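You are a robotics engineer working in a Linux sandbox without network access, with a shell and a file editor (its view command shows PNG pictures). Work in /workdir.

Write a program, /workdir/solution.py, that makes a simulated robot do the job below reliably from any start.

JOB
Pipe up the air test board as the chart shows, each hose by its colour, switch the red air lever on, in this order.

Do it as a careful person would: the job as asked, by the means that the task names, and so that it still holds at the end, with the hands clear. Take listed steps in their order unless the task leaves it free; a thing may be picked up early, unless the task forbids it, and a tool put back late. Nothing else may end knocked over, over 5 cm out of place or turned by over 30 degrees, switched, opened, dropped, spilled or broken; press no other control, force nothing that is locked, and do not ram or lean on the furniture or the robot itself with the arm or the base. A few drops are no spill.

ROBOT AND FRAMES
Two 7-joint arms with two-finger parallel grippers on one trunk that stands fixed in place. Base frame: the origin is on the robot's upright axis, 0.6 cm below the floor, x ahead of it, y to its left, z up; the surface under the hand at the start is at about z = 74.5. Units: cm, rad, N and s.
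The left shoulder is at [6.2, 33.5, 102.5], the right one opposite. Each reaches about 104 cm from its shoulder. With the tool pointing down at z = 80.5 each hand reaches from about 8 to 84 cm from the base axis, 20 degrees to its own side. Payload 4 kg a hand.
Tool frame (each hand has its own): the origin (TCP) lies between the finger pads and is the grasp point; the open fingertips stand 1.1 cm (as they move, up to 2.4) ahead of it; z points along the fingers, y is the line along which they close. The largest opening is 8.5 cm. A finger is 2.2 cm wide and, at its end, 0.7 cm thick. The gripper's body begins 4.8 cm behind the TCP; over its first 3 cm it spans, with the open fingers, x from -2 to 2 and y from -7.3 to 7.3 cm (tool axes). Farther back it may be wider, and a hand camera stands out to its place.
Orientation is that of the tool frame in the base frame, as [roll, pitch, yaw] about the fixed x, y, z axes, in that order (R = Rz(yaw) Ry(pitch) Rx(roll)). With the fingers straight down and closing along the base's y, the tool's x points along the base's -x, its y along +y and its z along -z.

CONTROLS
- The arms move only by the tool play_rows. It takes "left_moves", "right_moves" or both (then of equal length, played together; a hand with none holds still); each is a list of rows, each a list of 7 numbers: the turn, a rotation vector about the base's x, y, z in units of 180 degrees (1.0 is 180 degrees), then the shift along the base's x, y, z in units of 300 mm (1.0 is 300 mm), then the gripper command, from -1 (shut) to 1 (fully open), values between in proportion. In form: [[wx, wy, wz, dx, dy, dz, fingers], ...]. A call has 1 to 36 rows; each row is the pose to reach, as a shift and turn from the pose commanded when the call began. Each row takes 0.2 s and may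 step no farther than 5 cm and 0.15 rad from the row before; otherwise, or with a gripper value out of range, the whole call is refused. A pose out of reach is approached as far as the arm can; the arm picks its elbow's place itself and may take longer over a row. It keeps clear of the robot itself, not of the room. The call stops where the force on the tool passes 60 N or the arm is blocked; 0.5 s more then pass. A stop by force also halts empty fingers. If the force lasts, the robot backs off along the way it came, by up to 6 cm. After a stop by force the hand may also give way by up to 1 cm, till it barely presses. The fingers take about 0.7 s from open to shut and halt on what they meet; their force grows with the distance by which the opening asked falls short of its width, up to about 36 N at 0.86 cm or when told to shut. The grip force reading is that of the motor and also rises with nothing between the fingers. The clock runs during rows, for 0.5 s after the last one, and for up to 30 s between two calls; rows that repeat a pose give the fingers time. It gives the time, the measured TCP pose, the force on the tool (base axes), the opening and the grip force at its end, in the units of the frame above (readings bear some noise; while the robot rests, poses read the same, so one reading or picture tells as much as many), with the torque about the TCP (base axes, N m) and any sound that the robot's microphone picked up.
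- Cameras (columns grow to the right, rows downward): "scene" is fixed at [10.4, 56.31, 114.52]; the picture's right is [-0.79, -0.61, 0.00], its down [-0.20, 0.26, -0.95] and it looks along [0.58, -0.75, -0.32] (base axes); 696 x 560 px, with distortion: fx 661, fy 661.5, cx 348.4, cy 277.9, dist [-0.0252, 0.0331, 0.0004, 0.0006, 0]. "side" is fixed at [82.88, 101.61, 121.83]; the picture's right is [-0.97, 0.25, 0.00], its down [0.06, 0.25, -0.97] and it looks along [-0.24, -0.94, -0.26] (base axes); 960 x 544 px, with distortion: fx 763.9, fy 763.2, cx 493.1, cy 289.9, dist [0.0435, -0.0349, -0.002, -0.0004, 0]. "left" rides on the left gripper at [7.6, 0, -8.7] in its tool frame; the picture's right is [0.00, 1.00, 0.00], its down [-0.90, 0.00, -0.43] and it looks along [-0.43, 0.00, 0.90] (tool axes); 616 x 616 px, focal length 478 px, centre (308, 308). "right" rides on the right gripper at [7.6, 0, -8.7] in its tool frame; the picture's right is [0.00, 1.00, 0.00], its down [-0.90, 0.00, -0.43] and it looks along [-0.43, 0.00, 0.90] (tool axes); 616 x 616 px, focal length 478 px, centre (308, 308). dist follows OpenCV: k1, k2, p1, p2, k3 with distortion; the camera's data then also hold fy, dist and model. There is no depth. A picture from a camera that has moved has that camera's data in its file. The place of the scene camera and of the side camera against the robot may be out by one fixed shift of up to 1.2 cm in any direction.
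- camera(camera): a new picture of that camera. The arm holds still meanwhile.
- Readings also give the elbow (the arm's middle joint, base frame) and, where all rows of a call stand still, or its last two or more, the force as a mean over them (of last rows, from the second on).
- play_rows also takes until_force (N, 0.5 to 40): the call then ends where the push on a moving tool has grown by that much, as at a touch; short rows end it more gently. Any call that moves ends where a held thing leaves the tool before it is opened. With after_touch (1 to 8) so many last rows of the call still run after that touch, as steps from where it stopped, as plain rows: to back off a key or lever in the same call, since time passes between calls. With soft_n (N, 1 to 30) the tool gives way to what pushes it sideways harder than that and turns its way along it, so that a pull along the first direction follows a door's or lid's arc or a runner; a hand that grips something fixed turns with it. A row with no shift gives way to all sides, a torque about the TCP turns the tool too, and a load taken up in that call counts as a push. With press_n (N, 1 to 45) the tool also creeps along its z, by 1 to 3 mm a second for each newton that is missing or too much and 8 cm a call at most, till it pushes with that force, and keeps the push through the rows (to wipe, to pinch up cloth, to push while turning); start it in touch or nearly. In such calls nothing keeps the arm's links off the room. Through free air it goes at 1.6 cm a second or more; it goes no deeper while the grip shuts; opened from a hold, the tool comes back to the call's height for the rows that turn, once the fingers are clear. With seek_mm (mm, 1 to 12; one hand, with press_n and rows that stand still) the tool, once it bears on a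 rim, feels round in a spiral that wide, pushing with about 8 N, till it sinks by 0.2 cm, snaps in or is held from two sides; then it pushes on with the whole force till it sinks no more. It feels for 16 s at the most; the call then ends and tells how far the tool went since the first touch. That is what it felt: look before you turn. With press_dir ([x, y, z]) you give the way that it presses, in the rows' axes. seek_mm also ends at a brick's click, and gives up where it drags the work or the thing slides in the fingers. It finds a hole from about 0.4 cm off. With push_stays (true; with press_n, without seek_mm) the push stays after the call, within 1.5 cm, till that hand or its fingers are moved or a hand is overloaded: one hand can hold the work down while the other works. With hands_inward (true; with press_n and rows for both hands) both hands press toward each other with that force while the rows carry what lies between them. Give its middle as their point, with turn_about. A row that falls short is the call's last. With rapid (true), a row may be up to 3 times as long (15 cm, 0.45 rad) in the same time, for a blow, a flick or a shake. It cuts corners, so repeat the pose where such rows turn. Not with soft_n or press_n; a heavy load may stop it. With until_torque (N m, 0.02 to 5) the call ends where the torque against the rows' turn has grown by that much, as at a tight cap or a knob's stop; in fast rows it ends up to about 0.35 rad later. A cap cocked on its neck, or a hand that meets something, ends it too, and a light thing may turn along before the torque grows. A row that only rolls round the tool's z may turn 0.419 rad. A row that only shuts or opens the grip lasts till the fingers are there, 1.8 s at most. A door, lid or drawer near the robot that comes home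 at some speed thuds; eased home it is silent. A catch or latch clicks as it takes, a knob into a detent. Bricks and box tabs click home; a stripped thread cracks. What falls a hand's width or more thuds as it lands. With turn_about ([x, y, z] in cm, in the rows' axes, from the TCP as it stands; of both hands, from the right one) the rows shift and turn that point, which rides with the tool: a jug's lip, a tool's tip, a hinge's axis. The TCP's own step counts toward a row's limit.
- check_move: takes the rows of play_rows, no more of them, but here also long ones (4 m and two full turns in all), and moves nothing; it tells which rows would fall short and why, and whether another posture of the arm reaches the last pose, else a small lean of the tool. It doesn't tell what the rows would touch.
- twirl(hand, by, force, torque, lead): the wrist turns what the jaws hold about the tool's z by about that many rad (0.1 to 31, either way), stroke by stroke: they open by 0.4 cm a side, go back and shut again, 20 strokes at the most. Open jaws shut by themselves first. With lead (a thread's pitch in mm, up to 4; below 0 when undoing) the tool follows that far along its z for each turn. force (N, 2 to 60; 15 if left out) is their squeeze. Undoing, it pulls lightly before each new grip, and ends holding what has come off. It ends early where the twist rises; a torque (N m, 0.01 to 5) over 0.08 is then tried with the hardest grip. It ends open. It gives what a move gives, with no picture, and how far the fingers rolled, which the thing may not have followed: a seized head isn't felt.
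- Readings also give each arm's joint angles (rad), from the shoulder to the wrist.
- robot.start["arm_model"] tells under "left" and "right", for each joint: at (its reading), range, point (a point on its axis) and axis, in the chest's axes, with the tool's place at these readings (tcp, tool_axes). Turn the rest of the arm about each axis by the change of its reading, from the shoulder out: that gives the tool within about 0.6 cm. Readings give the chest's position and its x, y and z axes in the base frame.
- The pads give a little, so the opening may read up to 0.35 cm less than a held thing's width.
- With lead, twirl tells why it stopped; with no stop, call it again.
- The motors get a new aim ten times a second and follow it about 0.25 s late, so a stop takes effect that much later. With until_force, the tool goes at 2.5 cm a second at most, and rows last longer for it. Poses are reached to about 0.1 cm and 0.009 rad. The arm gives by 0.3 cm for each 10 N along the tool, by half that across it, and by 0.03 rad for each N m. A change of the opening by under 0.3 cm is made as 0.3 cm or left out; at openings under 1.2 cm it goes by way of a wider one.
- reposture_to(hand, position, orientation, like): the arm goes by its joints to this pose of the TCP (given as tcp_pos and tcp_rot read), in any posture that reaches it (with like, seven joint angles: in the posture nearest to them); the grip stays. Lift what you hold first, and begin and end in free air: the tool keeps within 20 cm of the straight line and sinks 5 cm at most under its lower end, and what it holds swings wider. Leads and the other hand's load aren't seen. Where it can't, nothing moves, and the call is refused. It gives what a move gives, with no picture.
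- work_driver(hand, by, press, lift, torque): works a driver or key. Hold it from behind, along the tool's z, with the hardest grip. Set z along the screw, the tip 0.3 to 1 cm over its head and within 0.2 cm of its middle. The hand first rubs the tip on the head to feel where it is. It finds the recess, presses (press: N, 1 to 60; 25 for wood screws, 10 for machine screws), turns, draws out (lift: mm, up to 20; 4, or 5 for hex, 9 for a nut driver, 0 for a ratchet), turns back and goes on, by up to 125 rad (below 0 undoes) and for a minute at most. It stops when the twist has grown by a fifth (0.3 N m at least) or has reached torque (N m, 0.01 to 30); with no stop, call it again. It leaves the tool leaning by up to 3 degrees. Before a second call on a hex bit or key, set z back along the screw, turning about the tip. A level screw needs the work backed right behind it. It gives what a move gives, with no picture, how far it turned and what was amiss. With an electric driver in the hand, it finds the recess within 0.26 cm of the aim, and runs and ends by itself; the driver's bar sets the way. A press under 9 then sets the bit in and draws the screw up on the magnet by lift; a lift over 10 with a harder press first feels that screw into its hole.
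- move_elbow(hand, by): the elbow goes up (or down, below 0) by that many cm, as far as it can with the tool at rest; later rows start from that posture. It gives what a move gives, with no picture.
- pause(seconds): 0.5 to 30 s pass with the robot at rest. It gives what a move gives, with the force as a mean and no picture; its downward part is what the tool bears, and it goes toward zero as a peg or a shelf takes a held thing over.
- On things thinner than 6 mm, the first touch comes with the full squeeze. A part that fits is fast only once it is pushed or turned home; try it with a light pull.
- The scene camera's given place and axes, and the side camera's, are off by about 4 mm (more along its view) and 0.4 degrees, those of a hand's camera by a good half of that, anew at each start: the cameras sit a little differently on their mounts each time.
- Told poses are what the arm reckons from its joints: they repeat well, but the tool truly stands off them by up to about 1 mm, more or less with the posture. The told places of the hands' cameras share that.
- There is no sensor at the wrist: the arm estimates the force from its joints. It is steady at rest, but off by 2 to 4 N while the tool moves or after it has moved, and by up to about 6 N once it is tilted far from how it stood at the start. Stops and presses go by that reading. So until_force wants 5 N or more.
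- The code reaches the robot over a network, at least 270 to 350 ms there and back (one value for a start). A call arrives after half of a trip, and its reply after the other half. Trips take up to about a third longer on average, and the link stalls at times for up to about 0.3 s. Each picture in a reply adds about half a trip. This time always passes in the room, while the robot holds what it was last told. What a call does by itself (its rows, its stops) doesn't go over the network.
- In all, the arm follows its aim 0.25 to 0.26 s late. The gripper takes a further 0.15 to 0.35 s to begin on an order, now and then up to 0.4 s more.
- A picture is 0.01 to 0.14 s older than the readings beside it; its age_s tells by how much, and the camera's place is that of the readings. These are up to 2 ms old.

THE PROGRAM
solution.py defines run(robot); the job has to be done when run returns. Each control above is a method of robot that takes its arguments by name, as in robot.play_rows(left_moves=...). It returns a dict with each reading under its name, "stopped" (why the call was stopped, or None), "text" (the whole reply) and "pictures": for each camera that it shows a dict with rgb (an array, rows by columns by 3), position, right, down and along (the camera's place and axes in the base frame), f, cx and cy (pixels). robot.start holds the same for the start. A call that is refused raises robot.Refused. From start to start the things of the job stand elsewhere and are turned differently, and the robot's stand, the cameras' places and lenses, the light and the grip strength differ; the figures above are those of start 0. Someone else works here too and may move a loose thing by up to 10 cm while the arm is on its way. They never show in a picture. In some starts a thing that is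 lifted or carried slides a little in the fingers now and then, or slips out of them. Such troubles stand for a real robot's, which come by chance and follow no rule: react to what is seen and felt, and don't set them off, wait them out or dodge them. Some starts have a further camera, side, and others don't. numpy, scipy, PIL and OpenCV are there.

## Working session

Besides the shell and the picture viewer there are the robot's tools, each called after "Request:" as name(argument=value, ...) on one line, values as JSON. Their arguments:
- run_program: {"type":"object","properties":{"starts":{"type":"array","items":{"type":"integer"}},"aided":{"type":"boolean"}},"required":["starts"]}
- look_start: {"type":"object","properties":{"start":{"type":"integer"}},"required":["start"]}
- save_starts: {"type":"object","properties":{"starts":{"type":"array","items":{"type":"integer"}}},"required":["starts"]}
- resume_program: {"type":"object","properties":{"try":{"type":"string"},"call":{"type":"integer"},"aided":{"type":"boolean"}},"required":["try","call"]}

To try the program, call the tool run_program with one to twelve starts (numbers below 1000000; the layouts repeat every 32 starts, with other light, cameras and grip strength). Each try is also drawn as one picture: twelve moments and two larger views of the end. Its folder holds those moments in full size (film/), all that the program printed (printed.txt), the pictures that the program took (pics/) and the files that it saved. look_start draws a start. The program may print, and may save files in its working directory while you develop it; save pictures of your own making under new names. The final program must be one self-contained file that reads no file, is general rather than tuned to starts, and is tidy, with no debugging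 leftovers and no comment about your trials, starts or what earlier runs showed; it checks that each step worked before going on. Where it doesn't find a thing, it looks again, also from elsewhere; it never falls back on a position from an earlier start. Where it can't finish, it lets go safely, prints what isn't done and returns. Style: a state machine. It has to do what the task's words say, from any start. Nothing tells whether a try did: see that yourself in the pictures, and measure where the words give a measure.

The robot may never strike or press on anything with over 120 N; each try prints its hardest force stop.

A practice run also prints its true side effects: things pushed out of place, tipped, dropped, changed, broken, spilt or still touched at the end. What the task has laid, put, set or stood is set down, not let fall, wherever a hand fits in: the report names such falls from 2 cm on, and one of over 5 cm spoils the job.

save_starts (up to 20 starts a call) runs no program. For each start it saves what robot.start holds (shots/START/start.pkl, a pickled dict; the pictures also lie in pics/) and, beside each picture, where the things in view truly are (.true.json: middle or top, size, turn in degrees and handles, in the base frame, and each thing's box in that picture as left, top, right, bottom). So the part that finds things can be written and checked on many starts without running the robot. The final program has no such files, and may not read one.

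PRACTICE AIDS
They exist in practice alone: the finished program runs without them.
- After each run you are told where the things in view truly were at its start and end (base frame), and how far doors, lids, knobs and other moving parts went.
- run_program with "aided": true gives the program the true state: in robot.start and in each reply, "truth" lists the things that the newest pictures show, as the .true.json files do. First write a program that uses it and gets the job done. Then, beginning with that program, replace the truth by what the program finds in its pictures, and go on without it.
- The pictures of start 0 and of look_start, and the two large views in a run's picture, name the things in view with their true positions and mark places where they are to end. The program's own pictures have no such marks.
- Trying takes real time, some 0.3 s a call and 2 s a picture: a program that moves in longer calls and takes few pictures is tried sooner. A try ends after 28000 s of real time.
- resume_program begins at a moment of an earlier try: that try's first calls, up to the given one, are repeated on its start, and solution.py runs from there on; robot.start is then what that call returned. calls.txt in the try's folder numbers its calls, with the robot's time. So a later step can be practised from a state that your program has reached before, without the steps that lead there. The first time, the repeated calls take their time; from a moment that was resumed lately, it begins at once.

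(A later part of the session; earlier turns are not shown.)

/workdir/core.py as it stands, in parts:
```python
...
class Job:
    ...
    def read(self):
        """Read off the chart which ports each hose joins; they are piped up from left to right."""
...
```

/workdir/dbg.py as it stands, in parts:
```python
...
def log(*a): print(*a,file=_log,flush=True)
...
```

Request:
run_program(starts=[0,1,2,3,4,5,6,7], aided=true)

```text
start 0: the program ran to its end; ended at 708 s after 337 calls; force stops 0; side effects: ab red hose a is still touched; ab red hose b is still touched; picture: runs/013_start0/film.png
truly, at the start (base frame, cm): yellow hose middle [66.0, 4.0, 75.0]; yellow hose plug middle [57.0, 6.8, 75.2], turned -90.0 degrees; yellow hose plug middle [57.0, 1.2, 75.2], turned -90.0 degrees; blue hose middle [53.2, 11.3, 75.2]; blue hose plug middle [44.6, 14.2, 75.2], turned -96.0 degrees; blue hose plug middle [44.0, 8.7, 75.2], turned -96.0 degrees; green hose middle [61.4, 13.7, 75.0]; green hose plug middle [53.5, 18.6, 75.2], turned -105.0 degrees; green hose plug middle [52.0, 13.2, 75.2], turned -105.0 degrees; red hose middle [70.4, -40.5, 75.0]; red hose plug middle [61.0, -39.8, 75.2], turned -77.0 degrees; red hose plug middle [62.3, -45.3, 75.2], turned -77.0 degrees; black hose middle [61.9, -56.1, 75.0]; black hose plug middle [55.0, -49.7, 75.2], turned -116.0 degrees; black hose plug middle [52.6, -54.7, 75.2], turned -116.0 degrees; red air lever middle [63.8, -8.2, 80.6], turned to 0.0 degrees (shut 0.0, open 90.0)
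truly, at the end (base frame, cm): yellow hose middle [58.1, -15.7, 88.7]; yellow hose plug middle [61.8, -11.8, 80.0], turned -162.0 degrees; yellow hose plug middle [53.3, -18.0, 80.0], turned -123.0 degrees; blue hose middle [62.2, -12.1, 88.1]; blue hose plug middle [69.6, -14.6, 80.0], turned -180.0 degrees; blue hose plug middle [54.0, -9.2, 80.0], turned -171.0 degrees; green hose middle [57.4, -19.3, 88.5]; green hose plug middle [53.7, -13.6, 80.0], turned -34.0 degrees; green hose plug middle [60.8, -25.3, 80.0], turned -32.0 degrees; red hose middle [40.3, 0.3, 110.6]; red hose plug middle [31.7, -2.4, 106.0], turned -25.0 degrees; red hose plug middle [40.3, -2.2, 101.0], turned 15.0 degrees; black hose middle [61.9, -56.1, 75.0]; black hose plug middle [55.0, -49.7, 75.2], turned -116.0 degrees; black hose plug middle [52.6, -54.7, 75.2], turned -116.0 degrees; red air lever middle [63.8, -8.2, 80.6], turned to 0.0 degrees (shut 0.0, open 90.0)
truly, parts that move: red air lever turns from 0 (shut) to 90 (open) degrees: 0 at the start, 0 to 0 on the way, 0 at the end
  #51 REFUSED reposture_to it found no way there; nothing moved
  #132 REFUSED reposture_to it found no way there; nothing moved
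  #214 REFUSED reposture_to it found no way there; nothing moved
  #216 REFUSED reposture_to it found no way there; nothing moved
#216 green hold_out: a pose is out of the right hand's reach
  #222 REFUSED reposture_to it found no way there; nothing moved
  #304 REFUSED reposture_to it found no way there; nothing moved
  #329 REFUSED reposture_to it found no way there; nothing moved
  #330 REFUSED reposture_to it found no way there; nothing moved
#330 red line_up: a pose is out of the left hand's reach
  #334 REFUSED reposture_to it found no way there; nothing moved
  #335 REFUSED reposture_to it found no way there; nothing moved
#335 red a pose is out of the left hand's reach STOP
piped 3 air False

start 1: the program ran to its end; ended at 671 s after 316 calls; force stops 0; side effects: ab red hose a is still touched; picture: runs/013_start1/film.png
truly, at the start (base frame, cm): yellow hose middle [61.9, 8.0, 75.1]; yellow hose plug middle [53.2, 11.5, 75.3], turned -94.0 degrees; yellow hose plug middle [52.7, 5.9, 75.3], turned -94.0 degrees; blue hose middle [52.6, 13.8, 75.1]; blue hose plug middle [45.5, 16.7, 75.3], turned -117.0 degrees; blue hose plug middle [43.0, 11.7, 75.3], turned -116.0 degrees; green hose middle [69.8, 33.9, 75.1]; green hose plug middle [60.5, 32.7, 75.3], turned -65.0 degrees; green hose plug middle [62.9, 27.6, 75.3], turned -66.0 degrees; red hose middle [47.3, -29.0, 76.0]; red hose plug middle [40.6, -23.6, 75.3], turned -73.0 degrees; red hose plug middle [42.3, -28.9, 75.3], turned -72.0 degrees; black hose middle [69.4, -46.5, 75.1]; black hose plug middle [61.2, -42.0, 75.3], turned -102.0 degrees; black hose plug middle [60.0, -47.5, 75.3], turned -102.0 degrees; red air lever middle [61.2, -2.9, 80.7], turned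 to 0.0 degrees (shut 0.0, open 90.0)
truly, at the end (base frame, cm): yellow hose middle [55.9, -10.5, 88.8]; yellow hose plug middle [59.4, -6.5, 80.1], turned -156.0 degrees; yellow hose plug middle [51.3, -13.2, 80.0], turned -116.0 degrees; blue hose middle [60.5, -6.8, 87.7]; blue hose plug middle [67.3, -8.9, 80.0], turned -170.0 degrees; blue hose plug middle [51.4, -4.5, 80.0], turned -153.0 degrees; green hose middle [54.9, -14.7, 88.6]; green hose plug middle [59.2, -20.1, 80.0], turned 128.0 degrees; green hose plug middle [51.4, -8.9, 80.1], turned 137.0 degrees; red hose middle [44.6, -28.0, 100.7]; red hose plug middle [38.2, -23.4, 104.5], turned -72.0 degrees; red hose plug middle [40.6, -29.1, 95.2], turned -33.0 degrees; black hose middle [69.4, -46.5, 75.1]; black hose plug middle [61.2, -42.0, 75.3], turned -102.0 degrees; black hose plug middle [60.0, -47.5, 75.3], turned -102.0 degrees; red air lever middle [61.2, -2.9, 80.7], turned to 0.0 degrees (shut 0.0, open 90.0)
truly, parts that move: red air lever turns from 0 (shut) to 90 (open) degrees: 0 at the start, 0 to 0 on the way, 0 at the end
  #51 REFUSED reposture_to it found no way there; nothing moved
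  #132 REFUSED reposture_to it found no way there; nothing moved
  #214 REFUSED reposture_to it found no way there; nothing moved
  #216 REFUSED reposture_to it found no way there; nothing moved
#216 green hold_out: a pose is out of the right hand's reach
  #222 REFUSED reposture_to it found no way there; nothing moved
#278 red pick: the plug is not where it was seen
#314 red the left hand fell short of its aim STOP
piped 3 air False

start 2: the program ran to its end; ended at 471 s after 219 calls; force stops 0; side effects: ab green hose a is still touched; picture: runs/013_start2/film.png
truly, at the start (base frame, cm): yellow hose middle [60.7, 10.9, 75.0]; yellow hose plug middle [51.8, 12.2, 74.1], turned -86.0 degrees; yellow hose plug middle [52.4, 6.6, 73.9], turned -85.0 degrees; blue hose middle [74.6, 33.7, 73.7]; blue hose plug middle [65.2, 31.8, 73.9], turned -58.0 degrees; blue hose plug middle [69.2, 25.6, 73.9], turned -51.0 degrees; green hose middle [71.2, 36.6, 73.8]; green hose plug middle [63.4, 42.0, 73.9], turned -107.0 degrees; green hose plug middle [61.8, 36.6, 73.9], turned -108.0 degrees; red hose middle [62.6, -21.2, 74.3]; red hose plug middle [53.9, -17.9, 73.9], turned -61.0 degrees; red hose plug middle [56.6, -22.8, 73.9], turned -61.0 degrees; black hose middle [61.8, -27.5, 73.6]; black hose plug middle [53.0, -30.8, 73.9], turned -52.0 degrees; black hose plug middle [56.4, -35.2, 73.9], turned -52.0 degrees; red air lever middle [71.0, 7.3, 79.3], turned to 0.0 degrees (shut 0.0, open 90.0)
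truly, at the end (base frame, cm): yellow hose middle [65.9, 0.4, 87.1]; yellow hose plug middle [69.8, 3.3, 78.6], turned -153.0 degrees; yellow hose plug middle [63.1, -4.7, 78.6], turned -120.0 degrees; blue hose middle [69.8, 3.1, 86.8]; blue hose plug middle [78.1, 2.4, 78.6], turned 175.0 degrees; blue hose plug middle [61.6, 3.9, 78.6], turned -162.0 degrees; green hose middle [49.3, 36.4, 74.1]; green hose plug middle [57.5, 34.9, 74.0], turned -113.0 degrees; green hose plug middle [57.8, 38.1, 74.1], turned -68.0 degrees; red hose middle [62.6, -21.2, 74.3]; red hose plug middle [53.9, -17.9, 73.9], turned -61.0 degrees; red hose plug middle [56.6, -22.8, 73.9], turned -61.0 degrees; black hose middle [61.8, -27.5, 73.6]; black hose plug middle [53.0, -30.8, 73.9], turned -52.0 degrees; black hose plug middle [56.4, -35.2, 73.9], turned -52.0 degrees; red air lever middle [71.0, 7.3, 79.3], turned to 0.0 degrees (shut 0.0, open 90.0)
truly, parts that move: red air lever turns from 0 (shut) to 90 (open) degrees: 0 at the start, 0 to 0 on the way, 0 at the end
#28 yellow pick: a move was stopped (stopped in row 10 (left hand): the held thing left the tool; the commanded pose is now the measured one)
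  #68 REFUSED reposture_to it found no way there; nothing moved
  #70 REFUSED reposture_to it found no way there; nothing moved
#70 yellow hold_out: a pose is out of the right hand's reach
  #76 REFUSED reposture_to it found no way there; nothing moved
  #161 REFUSED reposture_to it found no way there; nothing moved
#217 green the left hand fell short of its aim STOP
piped 2 air False

start 3: the program ran to its end; ended at 192 s after 85 calls; force stops 0; side effects: ab yellow hose a is still touched; picture: runs/013_start3/film.png
truly, at the start (base frame, cm): yellow hose middle [50.8, 15.6, 75.8]; yellow hose plug middle [41.6, 14.4, 75.5], turned -66.0 degrees; yellow hose plug middle [44.0, 9.3, 75.3], turned -65.0 degrees; blue hose middle [67.5, 25.8, 75.0]; blue hose plug middle [58.1, 26.3, 75.3], turned -75.0 degrees; blue hose plug middle [59.5, 20.9, 75.3], turned -76.0 degrees; green hose middle [59.9, 32.9, 75.0]; green hose plug middle [52.7, 38.8, 75.3], turned -112.0 degrees; green hose plug middle [50.6, 33.6, 75.3], turned -112.0 degrees; red hose middle [51.6, -19.9, 75.0]; red hose plug middle [43.9, -13.8, 75.3], turned -100.0 degrees; red hose plug middle [43.0, -19.3, 75.3], turned -99.0 degrees; black hose middle [68.4, -32.3, 75.0]; black hose plug middle [59.2, -34.4, 75.3], turned -60.0 degrees; black hose plug middle [62.0, -39.2, 75.3], turned -60.0 degrees; red air lever middle [64.4, 9.1, 80.7], turned to 0.0 degrees (shut 0.0, open 90.0)
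truly, at the end (base frame, cm): yellow hose middle [39.2, 0.1, 108.0]; yellow hose plug middle [44.5, -5.6, 104.4], turned 171.0 degrees; yellow hose plug middle [39.8, -0.9, 96.8], turned 164.0 degrees; blue hose middle [67.5, 25.8, 75.0]; blue hose plug middle [58.1, 26.3, 75.3], turned -75.0 degrees; blue hose plug middle [59.5, 20.9, 75.3], turned -76.0 degrees; green hose middle [59.9, 32.9, 75.0]; green hose plug middle [52.7, 38.8, 75.3], turned -112.0 degrees; green hose plug middle [50.6, 33.6, 75.3], turned -112.0 degrees; red hose middle [51.6, -19.9, 75.0]; red hose plug middle [43.9, -13.8, 75.3], turned -100.0 degrees; red hose plug middle [43.0, -19.3, 75.3], turned -99.0 degrees; black hose middle [68.4, -32.3, 75.0]; black hose plug middle [59.2, -34.4, 75.3], turned -60.0 degrees; black hose plug middle [62.0, -39.2, 75.3], turned -60.0 degrees; red air lever middle [64.4, 9.1, 80.7], turned to 0.0 degrees (shut 0.0, open 90.0)
truly, parts that move: red air lever turns from 0 (shut) to 90 (open) degrees: 0 at the start, 0 to 0 on the way, 0 at the end
#39 yellow hold_out: the free plug cannot be got at
#54 yellow hold_out: the free plug cannot be got at
  #81 REFUSED reposture_to it found no way there; nothing moved
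  #83 REFUSED reposture_to it found no way there; nothing moved
#83 yellow a pose is out of the right hand's reach STOP
piped 0 air False

start 4: the program ran to its end; ended at 407 s after 193 calls; force stops 0; side effects: ab blue hose a is still touched; ab blue hose b is still touched; picture: runs/013_start4/film.png
truly, at the start (base frame, cm): yellow hose middle [54.9, -17.9, 74.7]; yellow hose plug middle [48.6, -14.5, 74.1], turned -126.0 degrees; yellow hose plug middle [45.3, -19.1, 74.1], turned -125.0 degrees; blue hose middle [84.7, 0.1, 73.9]; blue hose plug middle [75.2, -0.3, 74.1], turned -71.0 degrees; blue hose plug middle [77.4, -5.5, 74.1], turned -71.0 degrees; green hose middle [82.3, 8.6, 73.9]; green hose plug middle [73.3, 11.0, 74.1], turned -88.0 degrees; green hose plug middle [73.3, 5.4, 74.1], turned -87.0 degrees; red hose middle [59.9, -54.7, 73.9]; red hose plug middle [52.4, -49.0, 74.1], turned -110.0 degrees; red hose plug middle [50.5, -54.3, 74.1], turned -110.0 degrees; black hose middle [67.3, -62.5, 73.9]; black hose plug middle [58.5, -59.3, 74.1], turned -94.0 degrees; black hose plug middle [58.1, -64.8, 74.1], turned -94.0 degrees; red air lever middle [69.5, -22.4, 79.5], turned to 0.0 degrees (shut 0.0, open 90.0)
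truly, at the end (base frame, cm): yellow hose middle [61.4, -30.8, 86.3]; yellow hose plug middle [57.8, -30.7, 78.8], turned 43.0 degrees; yellow hose plug middle [67.0, -25.6, 78.8], turned 21.0 degrees; blue hose middle [41.7, 1.0, 109.1]; blue hose plug middle [32.9, -1.4, 105.0], turned -47.0 degrees; blue hose plug middle [40.9, -2.4, 99.9], turned 6.0 degrees; green hose middle [82.3, 8.6, 73.9]; green hose plug middle [73.3, 11.0, 74.1], turned -88.0 degrees; green hose plug middle [73.3, 5.4, 74.1], turned -87.0 degrees; red hose middle [59.9, -54.7, 73.9]; red hose plug middle [52.4, -49.0, 74.1], turned -110.0 degrees; red hose plug middle [50.5, -54.3, 74.1], turned -110.0 degrees; black hose middle [67.3, -62.5, 73.9]; black hose plug middle [58.5, -59.3, 74.1], turned -94.0 degrees; black hose plug middle [58.1, -64.8, 74.1], turned -94.0 degrees; red air lever middle [69.5, -22.4, 79.5], turned to 0.0 degrees (shut 0.0, open 90.0)
truly, parts that move: red air lever turns from 0 (shut) to 90 (open) degrees: 0 at the start, 0 to 0 on the way, 0 at the end
  #22 REFUSED reposture_to it found no way there; nothing moved
  #25 REFUSED reposture_to it found no way there; nothing moved
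  #63 REFUSED reposture_to it found no way there; nothing moved
  #155 REFUSED reposture_to it found no way there; nothing moved
  #180 REFUSED reposture_to it found no way there; nothing moved
  #181 REFUSED reposture_to it found no way there; nothing moved
#181 blue line_up: a pose is out of the left hand's reach
  #185 REFUSED reposture_to it found no way there; nothing moved
  #186 REFUSED reposture_to it found no way there; nothing moved
#186 blue line_up: a pose is out of the left hand's reach
  #190 REFUSED reposture_to it found no way there; nothing moved
  #191 REFUSED reposture_to it found no way there; nothing moved
#191 blue a pose is out of the left hand's reach STOP
piped 1 air False

start 5: the program ran to its end; ended at 465 s after 217 calls; force stops 0; side effects: ab blue hose a is still touched; ab blue hose b is still touched; picture: runs/013_start5/film.png
truly, at the start (base frame, cm): yellow hose middle [78.6, 13.5, 77.1]; yellow hose plug middle [70.4, 15.9, 74.8], turned -91.0 degrees; yellow hose plug middle [70.3, 10.3, 74.8], turned -91.0 degrees; blue hose middle [65.2, 18.1, 74.6]; blue hose plug middle [57.6, 21.1, 74.8], turned -110.0 degrees; blue hose plug middle [55.6, 15.9, 74.8], turned -110.0 degrees; green hose middle [54.3, 28.1, 74.6]; green hose plug middle [49.0, 35.8, 74.8], turned -129.0 degrees; green hose plug middle [45.5, 31.5, 74.8], turned -129.0 degrees; red hose middle [51.0, -24.8, 74.6]; red hose plug middle [45.2, -16.8, 74.8], turned -109.0 degrees; red hose plug middle [43.5, -22.1, 74.8], turned -108.0 degrees; black hose middle [56.8, -46.1, 74.6]; black hose plug middle [50.1, -39.5, 74.8], turned -118.0 degrees; black hose plug middle [47.5, -44.5, 74.8], turned -118.0 degrees; red air lever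 middle [67.6, 1.9, 80.2], turned to 0.0 degrees (shut 0.0, open 90.0)
truly, at the end (base frame, cm): yellow hose middle [60.4, -2.6, 87.6]; yellow hose plug middle [65.4, -1.7, 79.6], turned -150.0 degrees; yellow hose plug middle [56.9, -7.7, 79.6], turned -123.0 degrees; blue hose middle [42.7, -1.7, 102.1]; blue hose plug middle [41.0, -2.3, 89.4], turned -151.0 degrees; blue hose plug middle [33.0, -4.3, 105.6], turned 179.0 degrees; green hose middle [54.3, 28.1, 74.6]; green hose plug middle [49.0, 35.8, 74.8], turned -129.0 degrees; green hose plug middle [45.5, 31.5, 74.8], turned -129.0 degrees; red hose middle [51.0, -24.8, 74.6]; red hose plug middle [45.2, -16.8, 74.8], turned -109.0 degrees; red hose plug middle [43.5, -22.1, 74.8], turned -108.0 degrees; black hose middle [56.8, -46.1, 74.6]; black hose plug middle [50.1, -39.5, 74.8], turned -118.0 degrees; black hose plug middle [47.5, -44.5, 74.8], turned -118.0 degrees; red air lever middle [67.6, 1.9, 80.2], turned to 0.0 degrees (shut 0.0, open 90.0)
truly, parts that move: red air lever turns from 0 (shut) to 90 (open) degrees: 0 at the start, 0 to 0 on the way, 0 at the end
  #51 REFUSED reposture_to it found no way there; nothing moved
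  #132 REFUSED reposture_to it found no way there; nothing moved
#178 blue plug_in: the plug did not go home in port R1
#183 blue carry: a move was stopped (stopped in row 14 (right hand): the held thing left the tool; the commanded pose is now the measured one)
  #189 REFUSED reposture_to it found no way there; nothing moved
  #214 REFUSED reposture_to it found no way there; nothing moved
  #215 REFUSED reposture_to it found no way there; nothing moved
#215 blue a pose is out of the left hand's reach STOP
piped 1 air False

start 6: the program ran to its end; ended at 264 s after 117 calls; force stops 0; side effects: ab yellow hose a is still touched; ab yellow hose b is still touched; picture: runs/013_start6/film.png
truly, at the start (base frame, cm): yellow hose middle [53.4, 7.5, 75.2]; yellow hose plug middle [44.8, 9.8, 75.2], turned -94.0 degrees; yellow hose plug middle [44.3, 4.2, 75.2], turned -95.0 degrees; blue hose middle [60.4, 13.7, 75.0]; blue hose plug middle [51.1, 15.0, 75.2], turned -81.0 degrees; blue hose plug middle [52.0, 9.5, 75.2], turned -81.0 degrees; green hose middle [61.0, 35.1, 75.0]; green hose plug middle [51.6, 34.4, 75.2], turned -69.0 degrees; green hose plug middle [53.6, 29.2, 75.2], turned -69.0 degrees; red hose middle [59.7, -35.9, 75.0]; red hose plug middle [50.7, -33.1, 75.2], turned -90.0 degrees; red hose plug middle [50.7, -38.7, 75.2], turned -90.0 degrees; black hose middle [52.3, -42.8, 75.0]; black hose plug middle [42.7, -44.1, 75.2], turned -58.0 degrees; black hose plug middle [45.7, -48.8, 75.2], turned -58.0 degrees; red air lever middle [63.0, -3.5, 80.6], turned to 0.0 degrees (shut 0.0, open 90.0)
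truly, at the end (base frame, cm): yellow hose middle [41.3, -2.2, 104.9]; yellow hose plug middle [40.2, -2.4, 92.5], turned -153.0 degrees; yellow hose plug middle [31.5, -4.1, 105.9], turned -142.0 degrees; blue hose middle [60.4, 13.7, 75.0]; blue hose plug middle [51.1, 15.0, 75.2], turned -81.0 degrees; blue hose plug middle [52.0, 9.5, 75.2], turned -81.0 degrees; green hose middle [61.0, 35.1, 75.0]; green hose plug middle [51.6, 34.4, 75.2], turned -69.0 degrees; green hose plug middle [53.6, 29.2, 75.2], turned -69.0 degrees; red hose middle [59.7, -35.9, 75.0]; red hose plug middle [50.7, -33.1, 75.2], turned -90.0 degrees; red hose plug middle [50.7, -38.7, 75.2], turned -90.0 degrees; black hose middle [52.3, -42.8, 75.0]; black hose plug middle [42.7, -44.1, 75.2], turned -58.0 degrees; black hose plug middle [45.7, -48.8, 75.2], turned -58.0 degrees; red air lever middle [63.0, -3.5, 80.6], turned to 0.0 degrees (shut 0.0, open 90.0)
truly, parts that move: red air lever turns from 0 (shut) to 90 (open) degrees: 0 at the start, 0 to 0 on the way, 0 at the end
  #51 REFUSED reposture_to it found no way there; nothing moved
#75 yellow carry: the right hand has lost its plug
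  #81 REFUSED reposture_to it found no way there; nothing moved
  #83 REFUSED reposture_to it found no way there; nothing moved
#83 yellow hold_out: a pose is out of the left hand's reach
  #89 REFUSED reposture_to it found no way there; nothing moved
  #114 REFUSED reposture_to it found no way there; nothing moved
  #115 REFUSED reposture_to it found no way there; nothing moved
#115 yellow a pose is out of the left hand's reach STOP
piped 0 air False

start 7: the program ran to its end; ended at 693 s after 330 calls; force stops 0; side effects: ab red hose a is still touched; ab red hose b is still touched; picture: runs/013_start7/film.png
truly, at the start (base frame, cm): yellow hose middle [68.6, 13.5, 74.6]; yellow hose plug middle [60.3, 18.0, 74.8], turned -101.0 degrees; yellow hose plug middle [59.2, 12.5, 74.8], turned -101.0 degrees; blue hose middle [50.2, 20.0, 74.9]; blue hose plug middle [43.8, 26.4, 74.8], turned -123.0 degrees; blue hose plug middle [40.7, 21.7, 74.9], turned -123.0 degrees; green hose middle [59.9, 26.7, 74.6]; green hose plug middle [50.6, 25.7, 74.8], turned -67.0 degrees; green hose plug middle [52.8, 20.5, 74.8], turned -67.0 degrees; red hose middle [50.1, -24.4, 74.6]; red hose plug middle [44.6, -16.4, 74.8], turned -106.0 degrees; red hose plug middle [43.2, -21.8, 74.8], turned -105.0 degrees; black hose middle [63.6, -43.0, 74.6]; black hose plug middle [56.9, -36.5, 74.8], turned -117.0 degrees; black hose plug middle [54.3, -41.4, 74.8], turned -117.0 degrees; red air lever middle [63.6, 3.7, 80.2], turned to 0.0 degrees (shut 0.0, open 90.0)
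truly, at the end (base frame, cm): yellow hose middle [57.9, -3.7, 88.3]; yellow hose plug middle [61.6, 0.2, 79.6], turned -158.0 degrees; yellow hose plug middle [53.3, -6.2, 79.6], turned -119.0 degrees; blue hose middle [62.1, 0.2, 87.6]; blue hose plug middle [69.5, -2.6, 79.6], turned -141.0 degrees; blue hose plug middle [53.8, 2.5, 79.6], turned -99.0 degrees; green hose middle [56.7, -7.8, 88.1]; green hose plug middle [60.9, -13.5, 79.6], turned 120.0 degrees; green hose plug middle [53.5, -1.9, 79.6], turned 132.0 degrees; red hose middle [39.4, 0.3, 110.2]; red hose plug middle [40.4, -2.1, 101.1], turned -148.0 degrees; red hose plug middle [33.3, -3.1, 105.6], turned 168.0 degrees; black hose middle [63.6, -43.0, 74.6]; black hose plug middle [56.9, -36.5, 74.8], turned -117.0 degrees; black hose plug middle [54.3, -41.4, 74.8], turned -117.0 degrees; red air lever middle [63.6, 3.7, 80.2], turned to 0.0 degrees (shut 0.0, open 90.0)
truly, parts that move: red air lever turns from 0 (shut) to 90 (open) degrees: 0 at the start, 0 to 0 on the way, 0 at the end
  #51 REFUSED reposture_to it found no way there; nothing moved
  #130 REFUSED reposture_to it found no way there; nothing moved
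  #209 REFUSED reposture_to it found no way there; nothing moved
  #292 REFUSED reposture_to it found no way there; nothing moved
  #317 REFUSED reposture_to it found no way there; nothing moved
  #318 REFUSED reposture_to it found no way there; nothing moved
#318 red line_up: a pose is out of the left hand's reach
  #322 REFUSED reposture_to it found no way there; nothing moved
  #323 REFUSED reposture_to it found no way there; nothing moved
#323 red line_up: a pose is out of the left hand's reach
  #327 REFUSED reposture_to it found no way there; nothing moved
  #328 REFUSED reposture_to it found no way there; nothing moved
#328 red a pose is out of the left hand's reach STOP
piped 3 air False
```

```bash
cd /workdir
cat > lg.sh <<'E'
# lg.sh run start from to
awk -v a=$3 -v b=$4 '/^  #[0-9]+/{n=substr($1,2)+0} n>=a && n<=b' /workdir/runs/$(printf %03d $1)_start$2/log.txt | sed -E 's/array\(//g; s/\),//g; s/ +/ /g; s/\[ /[/g; s/, / /g; s/([0-9]\.[0-9]{2})[0-9]+/\1/g; s/reposture_to it found no way there; nothing moved//' | cut -c1-${5:-190}
E
sh lg.sh 13 0 48 55; sh lg.sh 13 0 211 226;  sh lg.sh 13 0 318 330|grep -v -E "fit_|find_|view"; sh lg.sh 13 4 19 26|grep -v -E "fit_|find_|view"; sh lg.sh 13 6 72 92
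```

```text
 #48 play t124 l [28.33 5.08 104.71] F [0.8 -1.9 0.4] op 1.36 q [0.73 0.14 -0.19 1.71 0.03 1.3 -0.18] 
 #48 play t124 r [40.39 -3.01 100.42] F [-0.2 -2.2 -1.6] op 1.45 q [0.06 0.37 -0.07 2.09 1.9 -1.04 -0.81] 
 HELD right [-0.07 0.01 0.18] tilt true 1 est 0
 #49 play t126 l [28.34 5.05 104.71] F [0.9 -2.2 0.2] op 4.96 q [0.73 0.14 -0.19 1.71 0.03 1.3 -0.18] 
 #50 play t130 l [40.35 40.06 110.67] F [-0.1 -2.2 -0.1] op 4.96 q [0.14 0.09 0.38 1.58 -0.03 1.49 0.99] 
== hold_out yellow (next call 51)
 #51 REFUSED  {'hand': 'right' 'position': [41.06 -8.94 109.01] 'like': [0.65 -0.21 -0.04 2.33 0.94 0.17 -0.78] 'orientation': [2.79 -0.89 0.95]}
 #52 repo t134 r [42.66 -5.13 107.01] F [-0.8 -0.7 -2.1] op 1.45 q [0.21 -0.04 -0.15 2.33 1.43 -0.44 -0.8 ] 
 #53 repo t136 r [41.01 -8.92 109.03] F [1.1 0.0 -1.3] op 1.45 q [0.64 -0.22 -0.06 2.33 0.98 0.16 -0.82] 
 #54 repo t139 r [38.39 -14.36 108.34] F [1.0 -0.4 -0.1] op 1.45 q [0.75 -0.2 -0.04 2.09 0.47 0.79 -0.78] 
 #55 repo t142 r [35.76 -19.89 107.66] F [0.1 0.3 -0.6] op 1.45 q [0.49 0.04 0.09 1.72 -0.01 1.39 -0.77] 
 #211 play t458 l [30.46 7.87 104.79] F [0.4 -2.0 -0.1] op 1.36 q [0.74 0.12 -0.06 1.73 0.01 1.29 -0.75] 
 #211 play t458 r [40.43 -3.05 100.37] F [-2.1 -1.7 -0.5] op 1.45 q [0.11 0.37 0. 2.1 1.89 -1.07 -0.8 ] 
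 HELD right [-0.15 -0.02 0.16] tilt true 1 est 0
 #212 play t460 l [30.48 7.84 104.67] F [0.1 -1.6 -1.6] op 5.08 q [0.74 0.12 -0.06 1.73 0.01 1.29 -0.76] 
 #213 play t464 l [40.42 40.1 110.69] F [-2.4 -1.2 -0.3] op 5.08 q [0.19 0.09 0.45 1.58 -0.04 1.49 0.3 ] 
== hold_out green (next call 214)
 #214 REFUSED  {'hand': 'right' 'position': [40.79 -8.12 108.76] 'like': [0.70 -0.20 -0.00 2.33 0.94 0.15 -0.81] 'orientation': [2.85 -0.90 0.91]}
 #215 repo t467 r [42.6 -4.69 106.88] F [0.1 0.5 -1.0] op 1.45 q [0.28 -0.04 -0.08 2.33 1.43 -0.46 -0.82] 
 #216 REFUSED  {'hand': 'right' 'position': [40.79 -8.12 108.76] 'like': [0.70 -0.20 -0.00 2.33 0.94 0.15 -0.81] 'orientation': [2.85 -0.90 0.91]}
!! SETBACK a pose is out of the right hand's reach
== regain green (next call 218)
 #219 play t472 l [40.4 40.05 110.71] F [-2.4 -1.1 -0.1] op 2.75 q [0.2 0.09 0.45 1.58 -0.04 1.49 0.3 ] 
 #220 play t474 l [40.33 40.05 117.67] F [0.6 -0.3 -0.5] op 2.75 q [0.19 0.09 0.45 1.35 -0.04 1.71 0.3 ] 
 #221 play t475 l [40.33 40.03 117.64] F [0.3 -0.2 -0.4] op 2.75 q [0.19 0.09 0.45 1.35 -0.04 1.71 0.3 ] 
 #221 play t475 r [42.62 -4.71 106.86] F [0.0 0.4 -0.9] op 1.45 q [0.28 -0.03 -0.08 2.33 1.43 -0.46 -0.81] 
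== hold_out green (next call 222)
 #222 REFUSED  {'hand': 'right' 'position': [39.17 -12.19 107.26] 'like': [0.74 -0.23 -0.04 2.27 0.71 0.46 -0.62] 'orientation': [2.79 -0.72 0.84]}
 #223 repo t478 r [42.49 -7.28 109.5] F [-1.4 -0.1 -1.8] op 1.45 q [0.49 -0.18 -0.11 2.33 1.09 -0.01 -0.73] 
 #224 repo t480 r [39.22 -12.11 107.29] F [-1.5 0.7 -1.8] op 1.45 q [0.7 -0.23 -0.08 2.27 0.69 0.46 -0.61] 
 #225 repo t482 r [37.42 -15.92 107.52] F [0.5 0.5 1.3] op 1.45 q [0.72 -0.16 -0.02 2.02 0.36 0.93 -0.53] 
 #226 repo t484 r [35.72 -19.76 107.63] F [1.2 -1.2 -1.8] op 1.45 q [0.49 0.04 0.08 1.72 -0.01 1.38 -0.42] 
 #319 play t684 l [33.81 -1.25 107.66] F [0.4 -0.3 -0.5] op 1.48 q [0.86 0.31 -0.03 1.38 0.01 1.45 -0.89] 
== take red (next call 320)
 #320 play t686 r [37.93 -9.06 96.29] F [-1.2 -2.6 0.3] op 8.52 q [-0.04 0.57 0.04 2.03 2.08 -1.33 -1.04] 
 #322 play t688 r [44.22 -9.01 93.05] F [-3.1 -1.4 -0.1] op 8.52 q [-0.02 0.73 0.06 1.82 2.08 -1.36 -1.08] 
 #324 play t690 r [44.21 -9.05 93.12] F [-3.9 -0.9 0.3] op 3.64 q [-0.02 0.73 0.06 1.82 2.08 -1.36 -1.08] 
 #325 play t693 r [41.14 -3.37 95.01] F [-1.2 -3.1 -0.1] op 3.64 q [0.07 0.65 0.01 1.93 1.99 -1.27 -1.11] 
 #326 play t695 r [41.15 -3.4 95.01] F [-1.1 -3.2 0.0] op 1.45 q [0.07 0.65 0.01 1.93 1.99 -1.27 -1.1 ] 
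== line_up red (next call 327)
 #327 repo t698 l [32.78 -1.22 107.58] F [1.0 1.1 -1.2] op 1.48 q [0.64 -0.01 -0.02 1.93 -0.46 0.82 -0.41] 
 HELD right [-0.08 -0.04 0.23] tilt true 27 est 27
 #328 repo t701 l [31.81 -1.16 107.51] F [1.1 1.7 -0.7] op 1.48 q [0.77 -0.18 -0.04 2.32 -0.92 0.19 0.04] 
 #329 REFUSED  {'hand': 'left' 'position': [31.95 -4.00 111.52] 'like': [1.17 -0.15 -0.06 2.33 -1.44 -0.43 0.55] 'orientation': [2.31 -0.80 0.23]}
 #330 REFUSED  {'hand': 'left' 'position': [32.00 -4.11 111.76] 'like': [1.18 -0.15 -0.06 2.33 -1.42 -0.43 0.53] 'orientation': [2.30 -0.80 0.24]}
!! SETBACK a pose is out of the left hand's reach
== regain red (next call 332)
 #20 repo t63 l [53.8 -23.16 90.08] F [-0.5 -0.6 -1.8] op 8.53 q [0.91 0.83 0. 1.82 -0.19 -0.65 0.1 ] 
 #22 REFUSED  {'hand': 'left' 'position': [51.58 -32.82 91.89] 'like': [1.21 1.18 -0.21 0.70 -1.87 -1.23 1.40] 'orientation': [3.14 -0.99 0.0]}
 #23 repo t67 l [52.71 -27.97 90.95] F [0.1 0.3 -2.5] op 8.53 q [1.14 0.98 -0.09 1.55 -1.03 -0.93 0.74] 
 #24 repo t70 l [52.11 -30.44 91.41] F [-0.4 0.1 -2.5] op 8.53 q [1.2 1.09 -0.17 1.19 -1.45 -1.09 1.08] 
 #25 REFUSED  {'hand': 'left' 'position': [51.58 -32.82 91.89] 'like': [1.21 1.18 -0.21 0.70 -1.87 -1.23 1.40] 'orientation': [3.14 -0.99 0.0]}
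 #26 repo t72 l [52.02 -29.73 91.9] F [0.1 -1.9 -1.3] op 8.53 q [1.12 0.96 -0.18 1.24 -1.67 -0.88 1.21] 
 #72 play t176 l [39.73 -16.29 96.18] F [0.6 -1.8 0.0] op 3.56 q [0.35 0.94 -0.21 2.06 1.11 -1.33 0.13] 
 #73 play t178 l [39.72 -16.3 96.18] F [0.3 -1.7 -0.1] op 1.48 q [0.35 0.94 -0.21 2.06 1.11 -1.33 0.13] 
== line_up yellow (next call 74)
 #74 play t182 l [35.25 -19.96 96.35] F [2.6 -0.2 -0.6] op 1.4 q [1.24 0.68 -0.37 1.75 -1.63 -1.13 0.88] 
 #74 play t182 r [43.97 -16.67 96.33] F [-1.6 0.4 -0.9] op 1.4 q [-0.21 0.52 0.05 2. -1.04 1.26 2.52] 
 HELD left [-0.15 -0.09 0.01] tilt true 1 est 0
== carry yellow (next call 75)
 #75 play t186 l [52.18 -13.55 87.18] F [1.1 0.7 -0.4] op 1.36 q [0.93 0.82 -0.21 1.85 -1.15 -0.85 0.61] 
 #75 play t186 r [61.19 -8.08 87.13] F [-1.8 0.0 -1.1] op 0.4 q [-0.02 0.98 0.01 1.38 -1.09 1.24 2.29] 
 HELD right [-3.35 0.55 1.32] tilt true 9 est 0
!! SETBACK the right hand has lost its plug
== regain yellow (next call 77)
 #78 play t190 r [61.19 -8.09 87.15] F [-1.8 0.2 -1.1] op 2.8 q [-0.02 0.97 0.01 1.38 -1.09 1.24 2.29] 
 #79 play t192 r [61.66 -13.93 91.02] F [-1.4 0.4 -0.7] op 2.8 q [-0.11 0.93 0.02 1.33 -1.02 1.36 2.25] 
 #80 play t196 l [52.1 -13.57 102.67] F [1.9 0.2 -0.1] op 1.36 q [0.91 0.52 -0.24 1.74 -1.58 -0.76 1.15] 
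 #80 play t196 r [61.64 -13.9 102.66] F [-0.9 0.4 -0.4] op 2.8 q [-0.1 0.77 0.04 1.23 -0.99 1.51 2.04] 
== hold_out yellow (next call 81)
 #81 REFUSED  {'hand': 'left' 'position': [43.59 -7.78 105.16] 'like': [0.56 0.19 -0.12 1.94 -0.78 0.34 0.32] 'orientation': [2.55 -0.56 -0.16]}
 #82 repo t199 l [47.89 -10.7 103.92] F [1.6 0.4 0.0] op 1.36 q [0.73 0.3 -0.18 1.99 -1.19 -0.21 0.74] 
 #83 REFUSED  {'hand': 'left' 'position': [43.59 -7.78 105.16] 'like': [0.56 0.19 -0.12 1.94 -0.78 0.34 0.32] 'orientation': [2.55 -0.56 -0.16]}
!! SETBACK a pose is out of the left hand's reach
== regain yellow (next call 85)
 #86 play t203 r [61.64 -13.91 102.62] F [-0.2 0.3 -0.4] op 2.8 q [-0.1 0.77 0.04 1.23 -0.99 1.51 2.04] 
 #87 play t205 r [62.11 -19.83 106.49] F [-1.3 0.9 -0.6] op 2.8 q [-0.19 0.77 0.07 1.1 -0.97 1.67 1.99] 
 #88 play t206 l [47.91 -10.71 103.91] F [1.6 0.6 -0.1] op 1.36 q [0.73 0.3 -0.18 1.99 -1.19 -0.21 0.74] 
 #88 play t206 r [62.11 -19.8 106.47] F [-1.5 0.8 -0.8] op 2.8 q [-0.18 0.77 0.07 1.1 -0.97 1.67 1.99] 
== hold_out yellow (next call 89)
 #89 REFUSED  {'hand': 'left' 'position': [41.61 -5.50 105.76] 'like': [0.53 0.17 -0.10 1.85 -0.59 0.62 0.30] 'orientation': [2.68 -0.50 -0.40]}
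 #90 repo t209 l [44.75 -8.13 104.82] F [0.5 1.0 -0.4] op 1.36 q [0.59 0.2 -0.14 1.98 -0.85 0.21 0.49] 
 #91 repo t211 l [41.66 -5.46 105.75] F [1.1 -0.9 -0.7] op 1.36 q [0.53 0.18 -0.1 1.85 -0.59 0.62 0.31] 
 #92 repo t213 l [38.48 -2.92 106.64] F [0.8 -0.1 -0.9] op 1.36 q [0.62 0.22 -0.06 1.62 -0.29 1.03 0.09] 
```

```bash
cd /workdir && cat > t2.py <<'E'
import re,glob,sys
run=int(sys.argv[1]); st=sys.argv[2]; k=int(sys.argv[3])
for d in sorted(glob.glob(f'runs/{run:03d}_*')):
    L=open(d+'/log.txt').read()
    for m in re.finditer(r'== %s (\w+)(.*?)(?===)'%st,L,re.S):
        out=[]
        for h in 'lr':
            q=re.findall(r' %s \[(.*?)\] F .*? q \[(.*?)\]'%h,m[2])
            if q: a=q[k if -len(q)<=k<len(q) else 0]; out.append(h+' '+' '.join('%.0f'%float(x) for x in a[0].split(','))+' | '+' '.join('%.1f'%float(x) for x in a[1].split()))
        print(d.split('start')[1],m[1],*out,sep='  ')
E
python3 t2.py 13 plug_in 0; python3 t2.py 13 take -1
```

```text
0  yellow  l 53 -18 84 | 1.0 0.9 -0.1 1.8 -1.1 -0.8 0.6  r 62 -13 84 | -0.2 1.0 -0.1 1.4 -1.0 1.1 2.3
0  blue  l 53 -9 84 | 1.0 0.8 0.1 2.0 -0.8 -0.8 0.2  r 69 -16 84 | -0.1 1.0 0.1 1.5 -1.4 1.1 2.4
0  green  l 53 -13 84 | 1.3 0.9 0.4 1.9 -0.8 -0.5 0.1  r 61 -26 84 | -0.3 0.9 0.1 1.7 -1.3 1.2 2.6
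1  yellow  l 50 -13 84 | 0.9 0.9 -0.2 1.9 -1.1 -0.9 0.5  r 59 -8 84 | -0.0 1.0 -0.0 1.4 -1.1 1.2 2.4
1  blue  l 51 -4 83 | 0.8 0.8 -0.3 2.1 -0.8 -1.0 0.3  r 67 -10 83 | 0.0 1.0 0.1 1.5 -1.4 1.0 2.4
1  green  l 50 -9 83 | 1.3 0.9 0.4 2.0 -0.9 -0.6 0.0  r 59 -21 84 | -0.1 0.9 0.2 1.8 -1.4 1.2 2.6
2  yellow  l 62 -5 82 | 0.8 0.9 -0.0 1.8 -1.1 -0.8 0.5  r 70 2 82 | 0.1 1.3 -0.2 0.9 -0.9 1.2 2.0
2  blue  l 61 4 82 | 0.9 0.9 0.2 2.0 -0.7 -0.7 0.0  r 78 1 82 | 0.2 1.2 0.1 0.9 -1.3 1.0 1.9
4  yellow  l 57 -30 83 | 1.1 1.1 0.0 1.3 -1.3 -0.5 0.9  r 67 -27 83 | -0.2 1.1 0.2 1.2 2.0 -1.4 -0.8
5  yellow  l 56 -7 83 | 0.8 0.8 -0.1 2.0 -0.7 -0.8 0.3  r 65 -3 83 | 0.0 1.1 -0.1 1.3 -1.1 1.1 2.2
5  blue  l 57 1 83 | 0.8 0.8 -0.1 2.1 -0.7 -0.9 0.2  r 73 -6 83 | 0.1 1.1 0.1 1.3 -1.5 1.0 2.2
7  yellow  l 52 -6 83 | 0.8 0.8 -0.1 2.1 -0.8 -0.9 0.3  r 62 -1 83 | -0.0 1.1 -0.2 1.4 -1.1 1.0 2.3
7  blue  l 53 3 83 | 1.0 0.8 0.2 2.2 -0.8 -0.8 -0.0  r 69 -4 83 | 0.1 1.0 0.1 1.4 -1.5 0.9 2.3
7  green  l 53 -2 83 | 0.2 1.1 -0.9 2.2 2.4 1.4 -2.4  r 61 -15 83 | -0.0 0.9 0.2 1.8 -1.5 1.1 2.6
0  yellow  r 41 -4 90 | -0.1 1.0 -0.1 2.1 1.7 -1.4 -0.3
0  yellow  l 40 -16 97 | 0.4 0.9 -0.2 2.1 1.1 -1.3 -0.0
0  blue  r 41 -4 90 | -0.1 1.0 -0.1 2.1 1.7 -1.4 -0.3
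0  blue  l 40 -16 97 | 0.3 0.9 -0.2 2.0 1.2 -1.2 -0.4
0  green  r 41 -3 91 | 0.1 0.8 0.1 1.8 2.1 -1.3 -1.2
0  green  l 41 -16 95 | 0.4 0.8 -0.1 1.9 1.4 -1.1 -0.9
0  red  l 41 -17 90 | 0.4 0.9 -0.1 1.9 1.3 -1.2 -0.8
0  red  r 41 -3 95 | 0.1 0.7 0.0 1.9 2.0 -1.3 -1.1
1  yellow  r 39 -4 90 | -0.2 1.1 -0.2 2.2 1.7 -1.3 -0.3
1  yellow  l 38 -16 96 | 0.4 0.9 -0.2 2.1 1.1 -1.3 0.1
1  blue  r 39 -4 91 | -0.2 1.0 -0.2 2.2 1.7 -1.3 -0.1
1  blue  l 39 -16 98 | 0.3 1.0 -0.3 2.1 1.1 -1.4 -0.1
1  green  r 38 -4 90 | -0.2 1.1 -0.2 2.2 1.7 -1.3 0.3
1  green  l 39 -17 95 | 0.4 0.8 -0.1 1.9 1.4 -1.1 -0.9
2  yellow  r 41 -4 90 | -0.1 1.0 -0.1 2.1 1.7 -1.4 -0.4
2  yellow  l 40 -16 92 | 0.4 0.9 -0.1 2.1 1.1 -1.2 0.1
2  blue  r 41 -4 88 | -0.2 1.1 -0.1 2.1 1.7 -1.4 -0.3
2  blue  l 41 -16 95 | 0.4 0.9 -0.2 2.0 1.3 -1.2 -0.6
3  yellow  r 41 -4 91 | -0.2 1.1 -0.1 2.1 1.7 -1.4 -0.3
4  yellow  l 41 -16 91 | 0.3 1.1 -0.2 2.0 1.2 -1.3 -0.4
4  yellow  r 42 -3 97 | 0.1 0.8 0.0 1.8 2.0 -1.5 -1.4
4  blue  l 42 -17 84 | 0.4 1.1 -0.1 1.7 1.5 -1.2 -1.1
4  blue  r 42 -3 93 | 0.1 0.7 0.1 1.9 2.0 -1.3 -1.2
5  yellow  r 41 -4 91 | -0.2 1.2 -0.2 2.1 1.6 -1.5 -0.3
5  yellow  l 40 -17 94 | 0.5 0.8 -0.1 2.1 1.0 -1.2 0.1
5  blue  r 42 -4 90 | -0.1 1.0 -0.1 2.1 1.7 -1.3 -0.2
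5  blue  l 41 -16 97 | 0.3 1.0 -0.2 2.0 1.1 -1.4 -0.3
5  blue  r 42 -3 91 | 0.1 0.7 0.0 1.9 2.0 -1.2 -1.0
6  yellow  r 40 -4 90 | -0.2 1.0 -0.1 2.1 1.7 -1.4 -0.2
6  yellow  l 40 -16 96 | 0.3 0.9 -0.2 2.1 1.1 -1.3 0.1
6  yellow  r 41 -4 94 | -0.0 0.7 -0.0 2.1 1.8 -1.3 -0.8
7  yellow  r 41 -4 90 | -0.1 1.0 -0.1 2.1 1.7 -1.4 -0.3
7  yellow  l 40 -16 96 | 0.3 0.9 -0.2 2.0 1.1 -1.3 -0.0
7  blue  r 41 -3 91 | -0.0 0.8 -0.0 2.0 1.8 -1.3 -0.8
7  blue  l 40 -16 98 | 0.4 0.7 -0.1 2.0 1.2 -1.1 -0.3
7  green  r 40 -4 89 | -0.2 1.1 -0.2 2.1 1.7 -1.3 0.2
7  green  l 41 -17 95 | 0.4 0.8 -0.1 1.9 1.5 -1.1 -1.0
7  red  l 40 -17 92 | 0.6 0.8 -0.1 2.2 0.8 -1.1 0.4
7  red  r 42 -3 100 | 0.1 0.7 0.0 1.7 2.1 -1.6 -1.6
```

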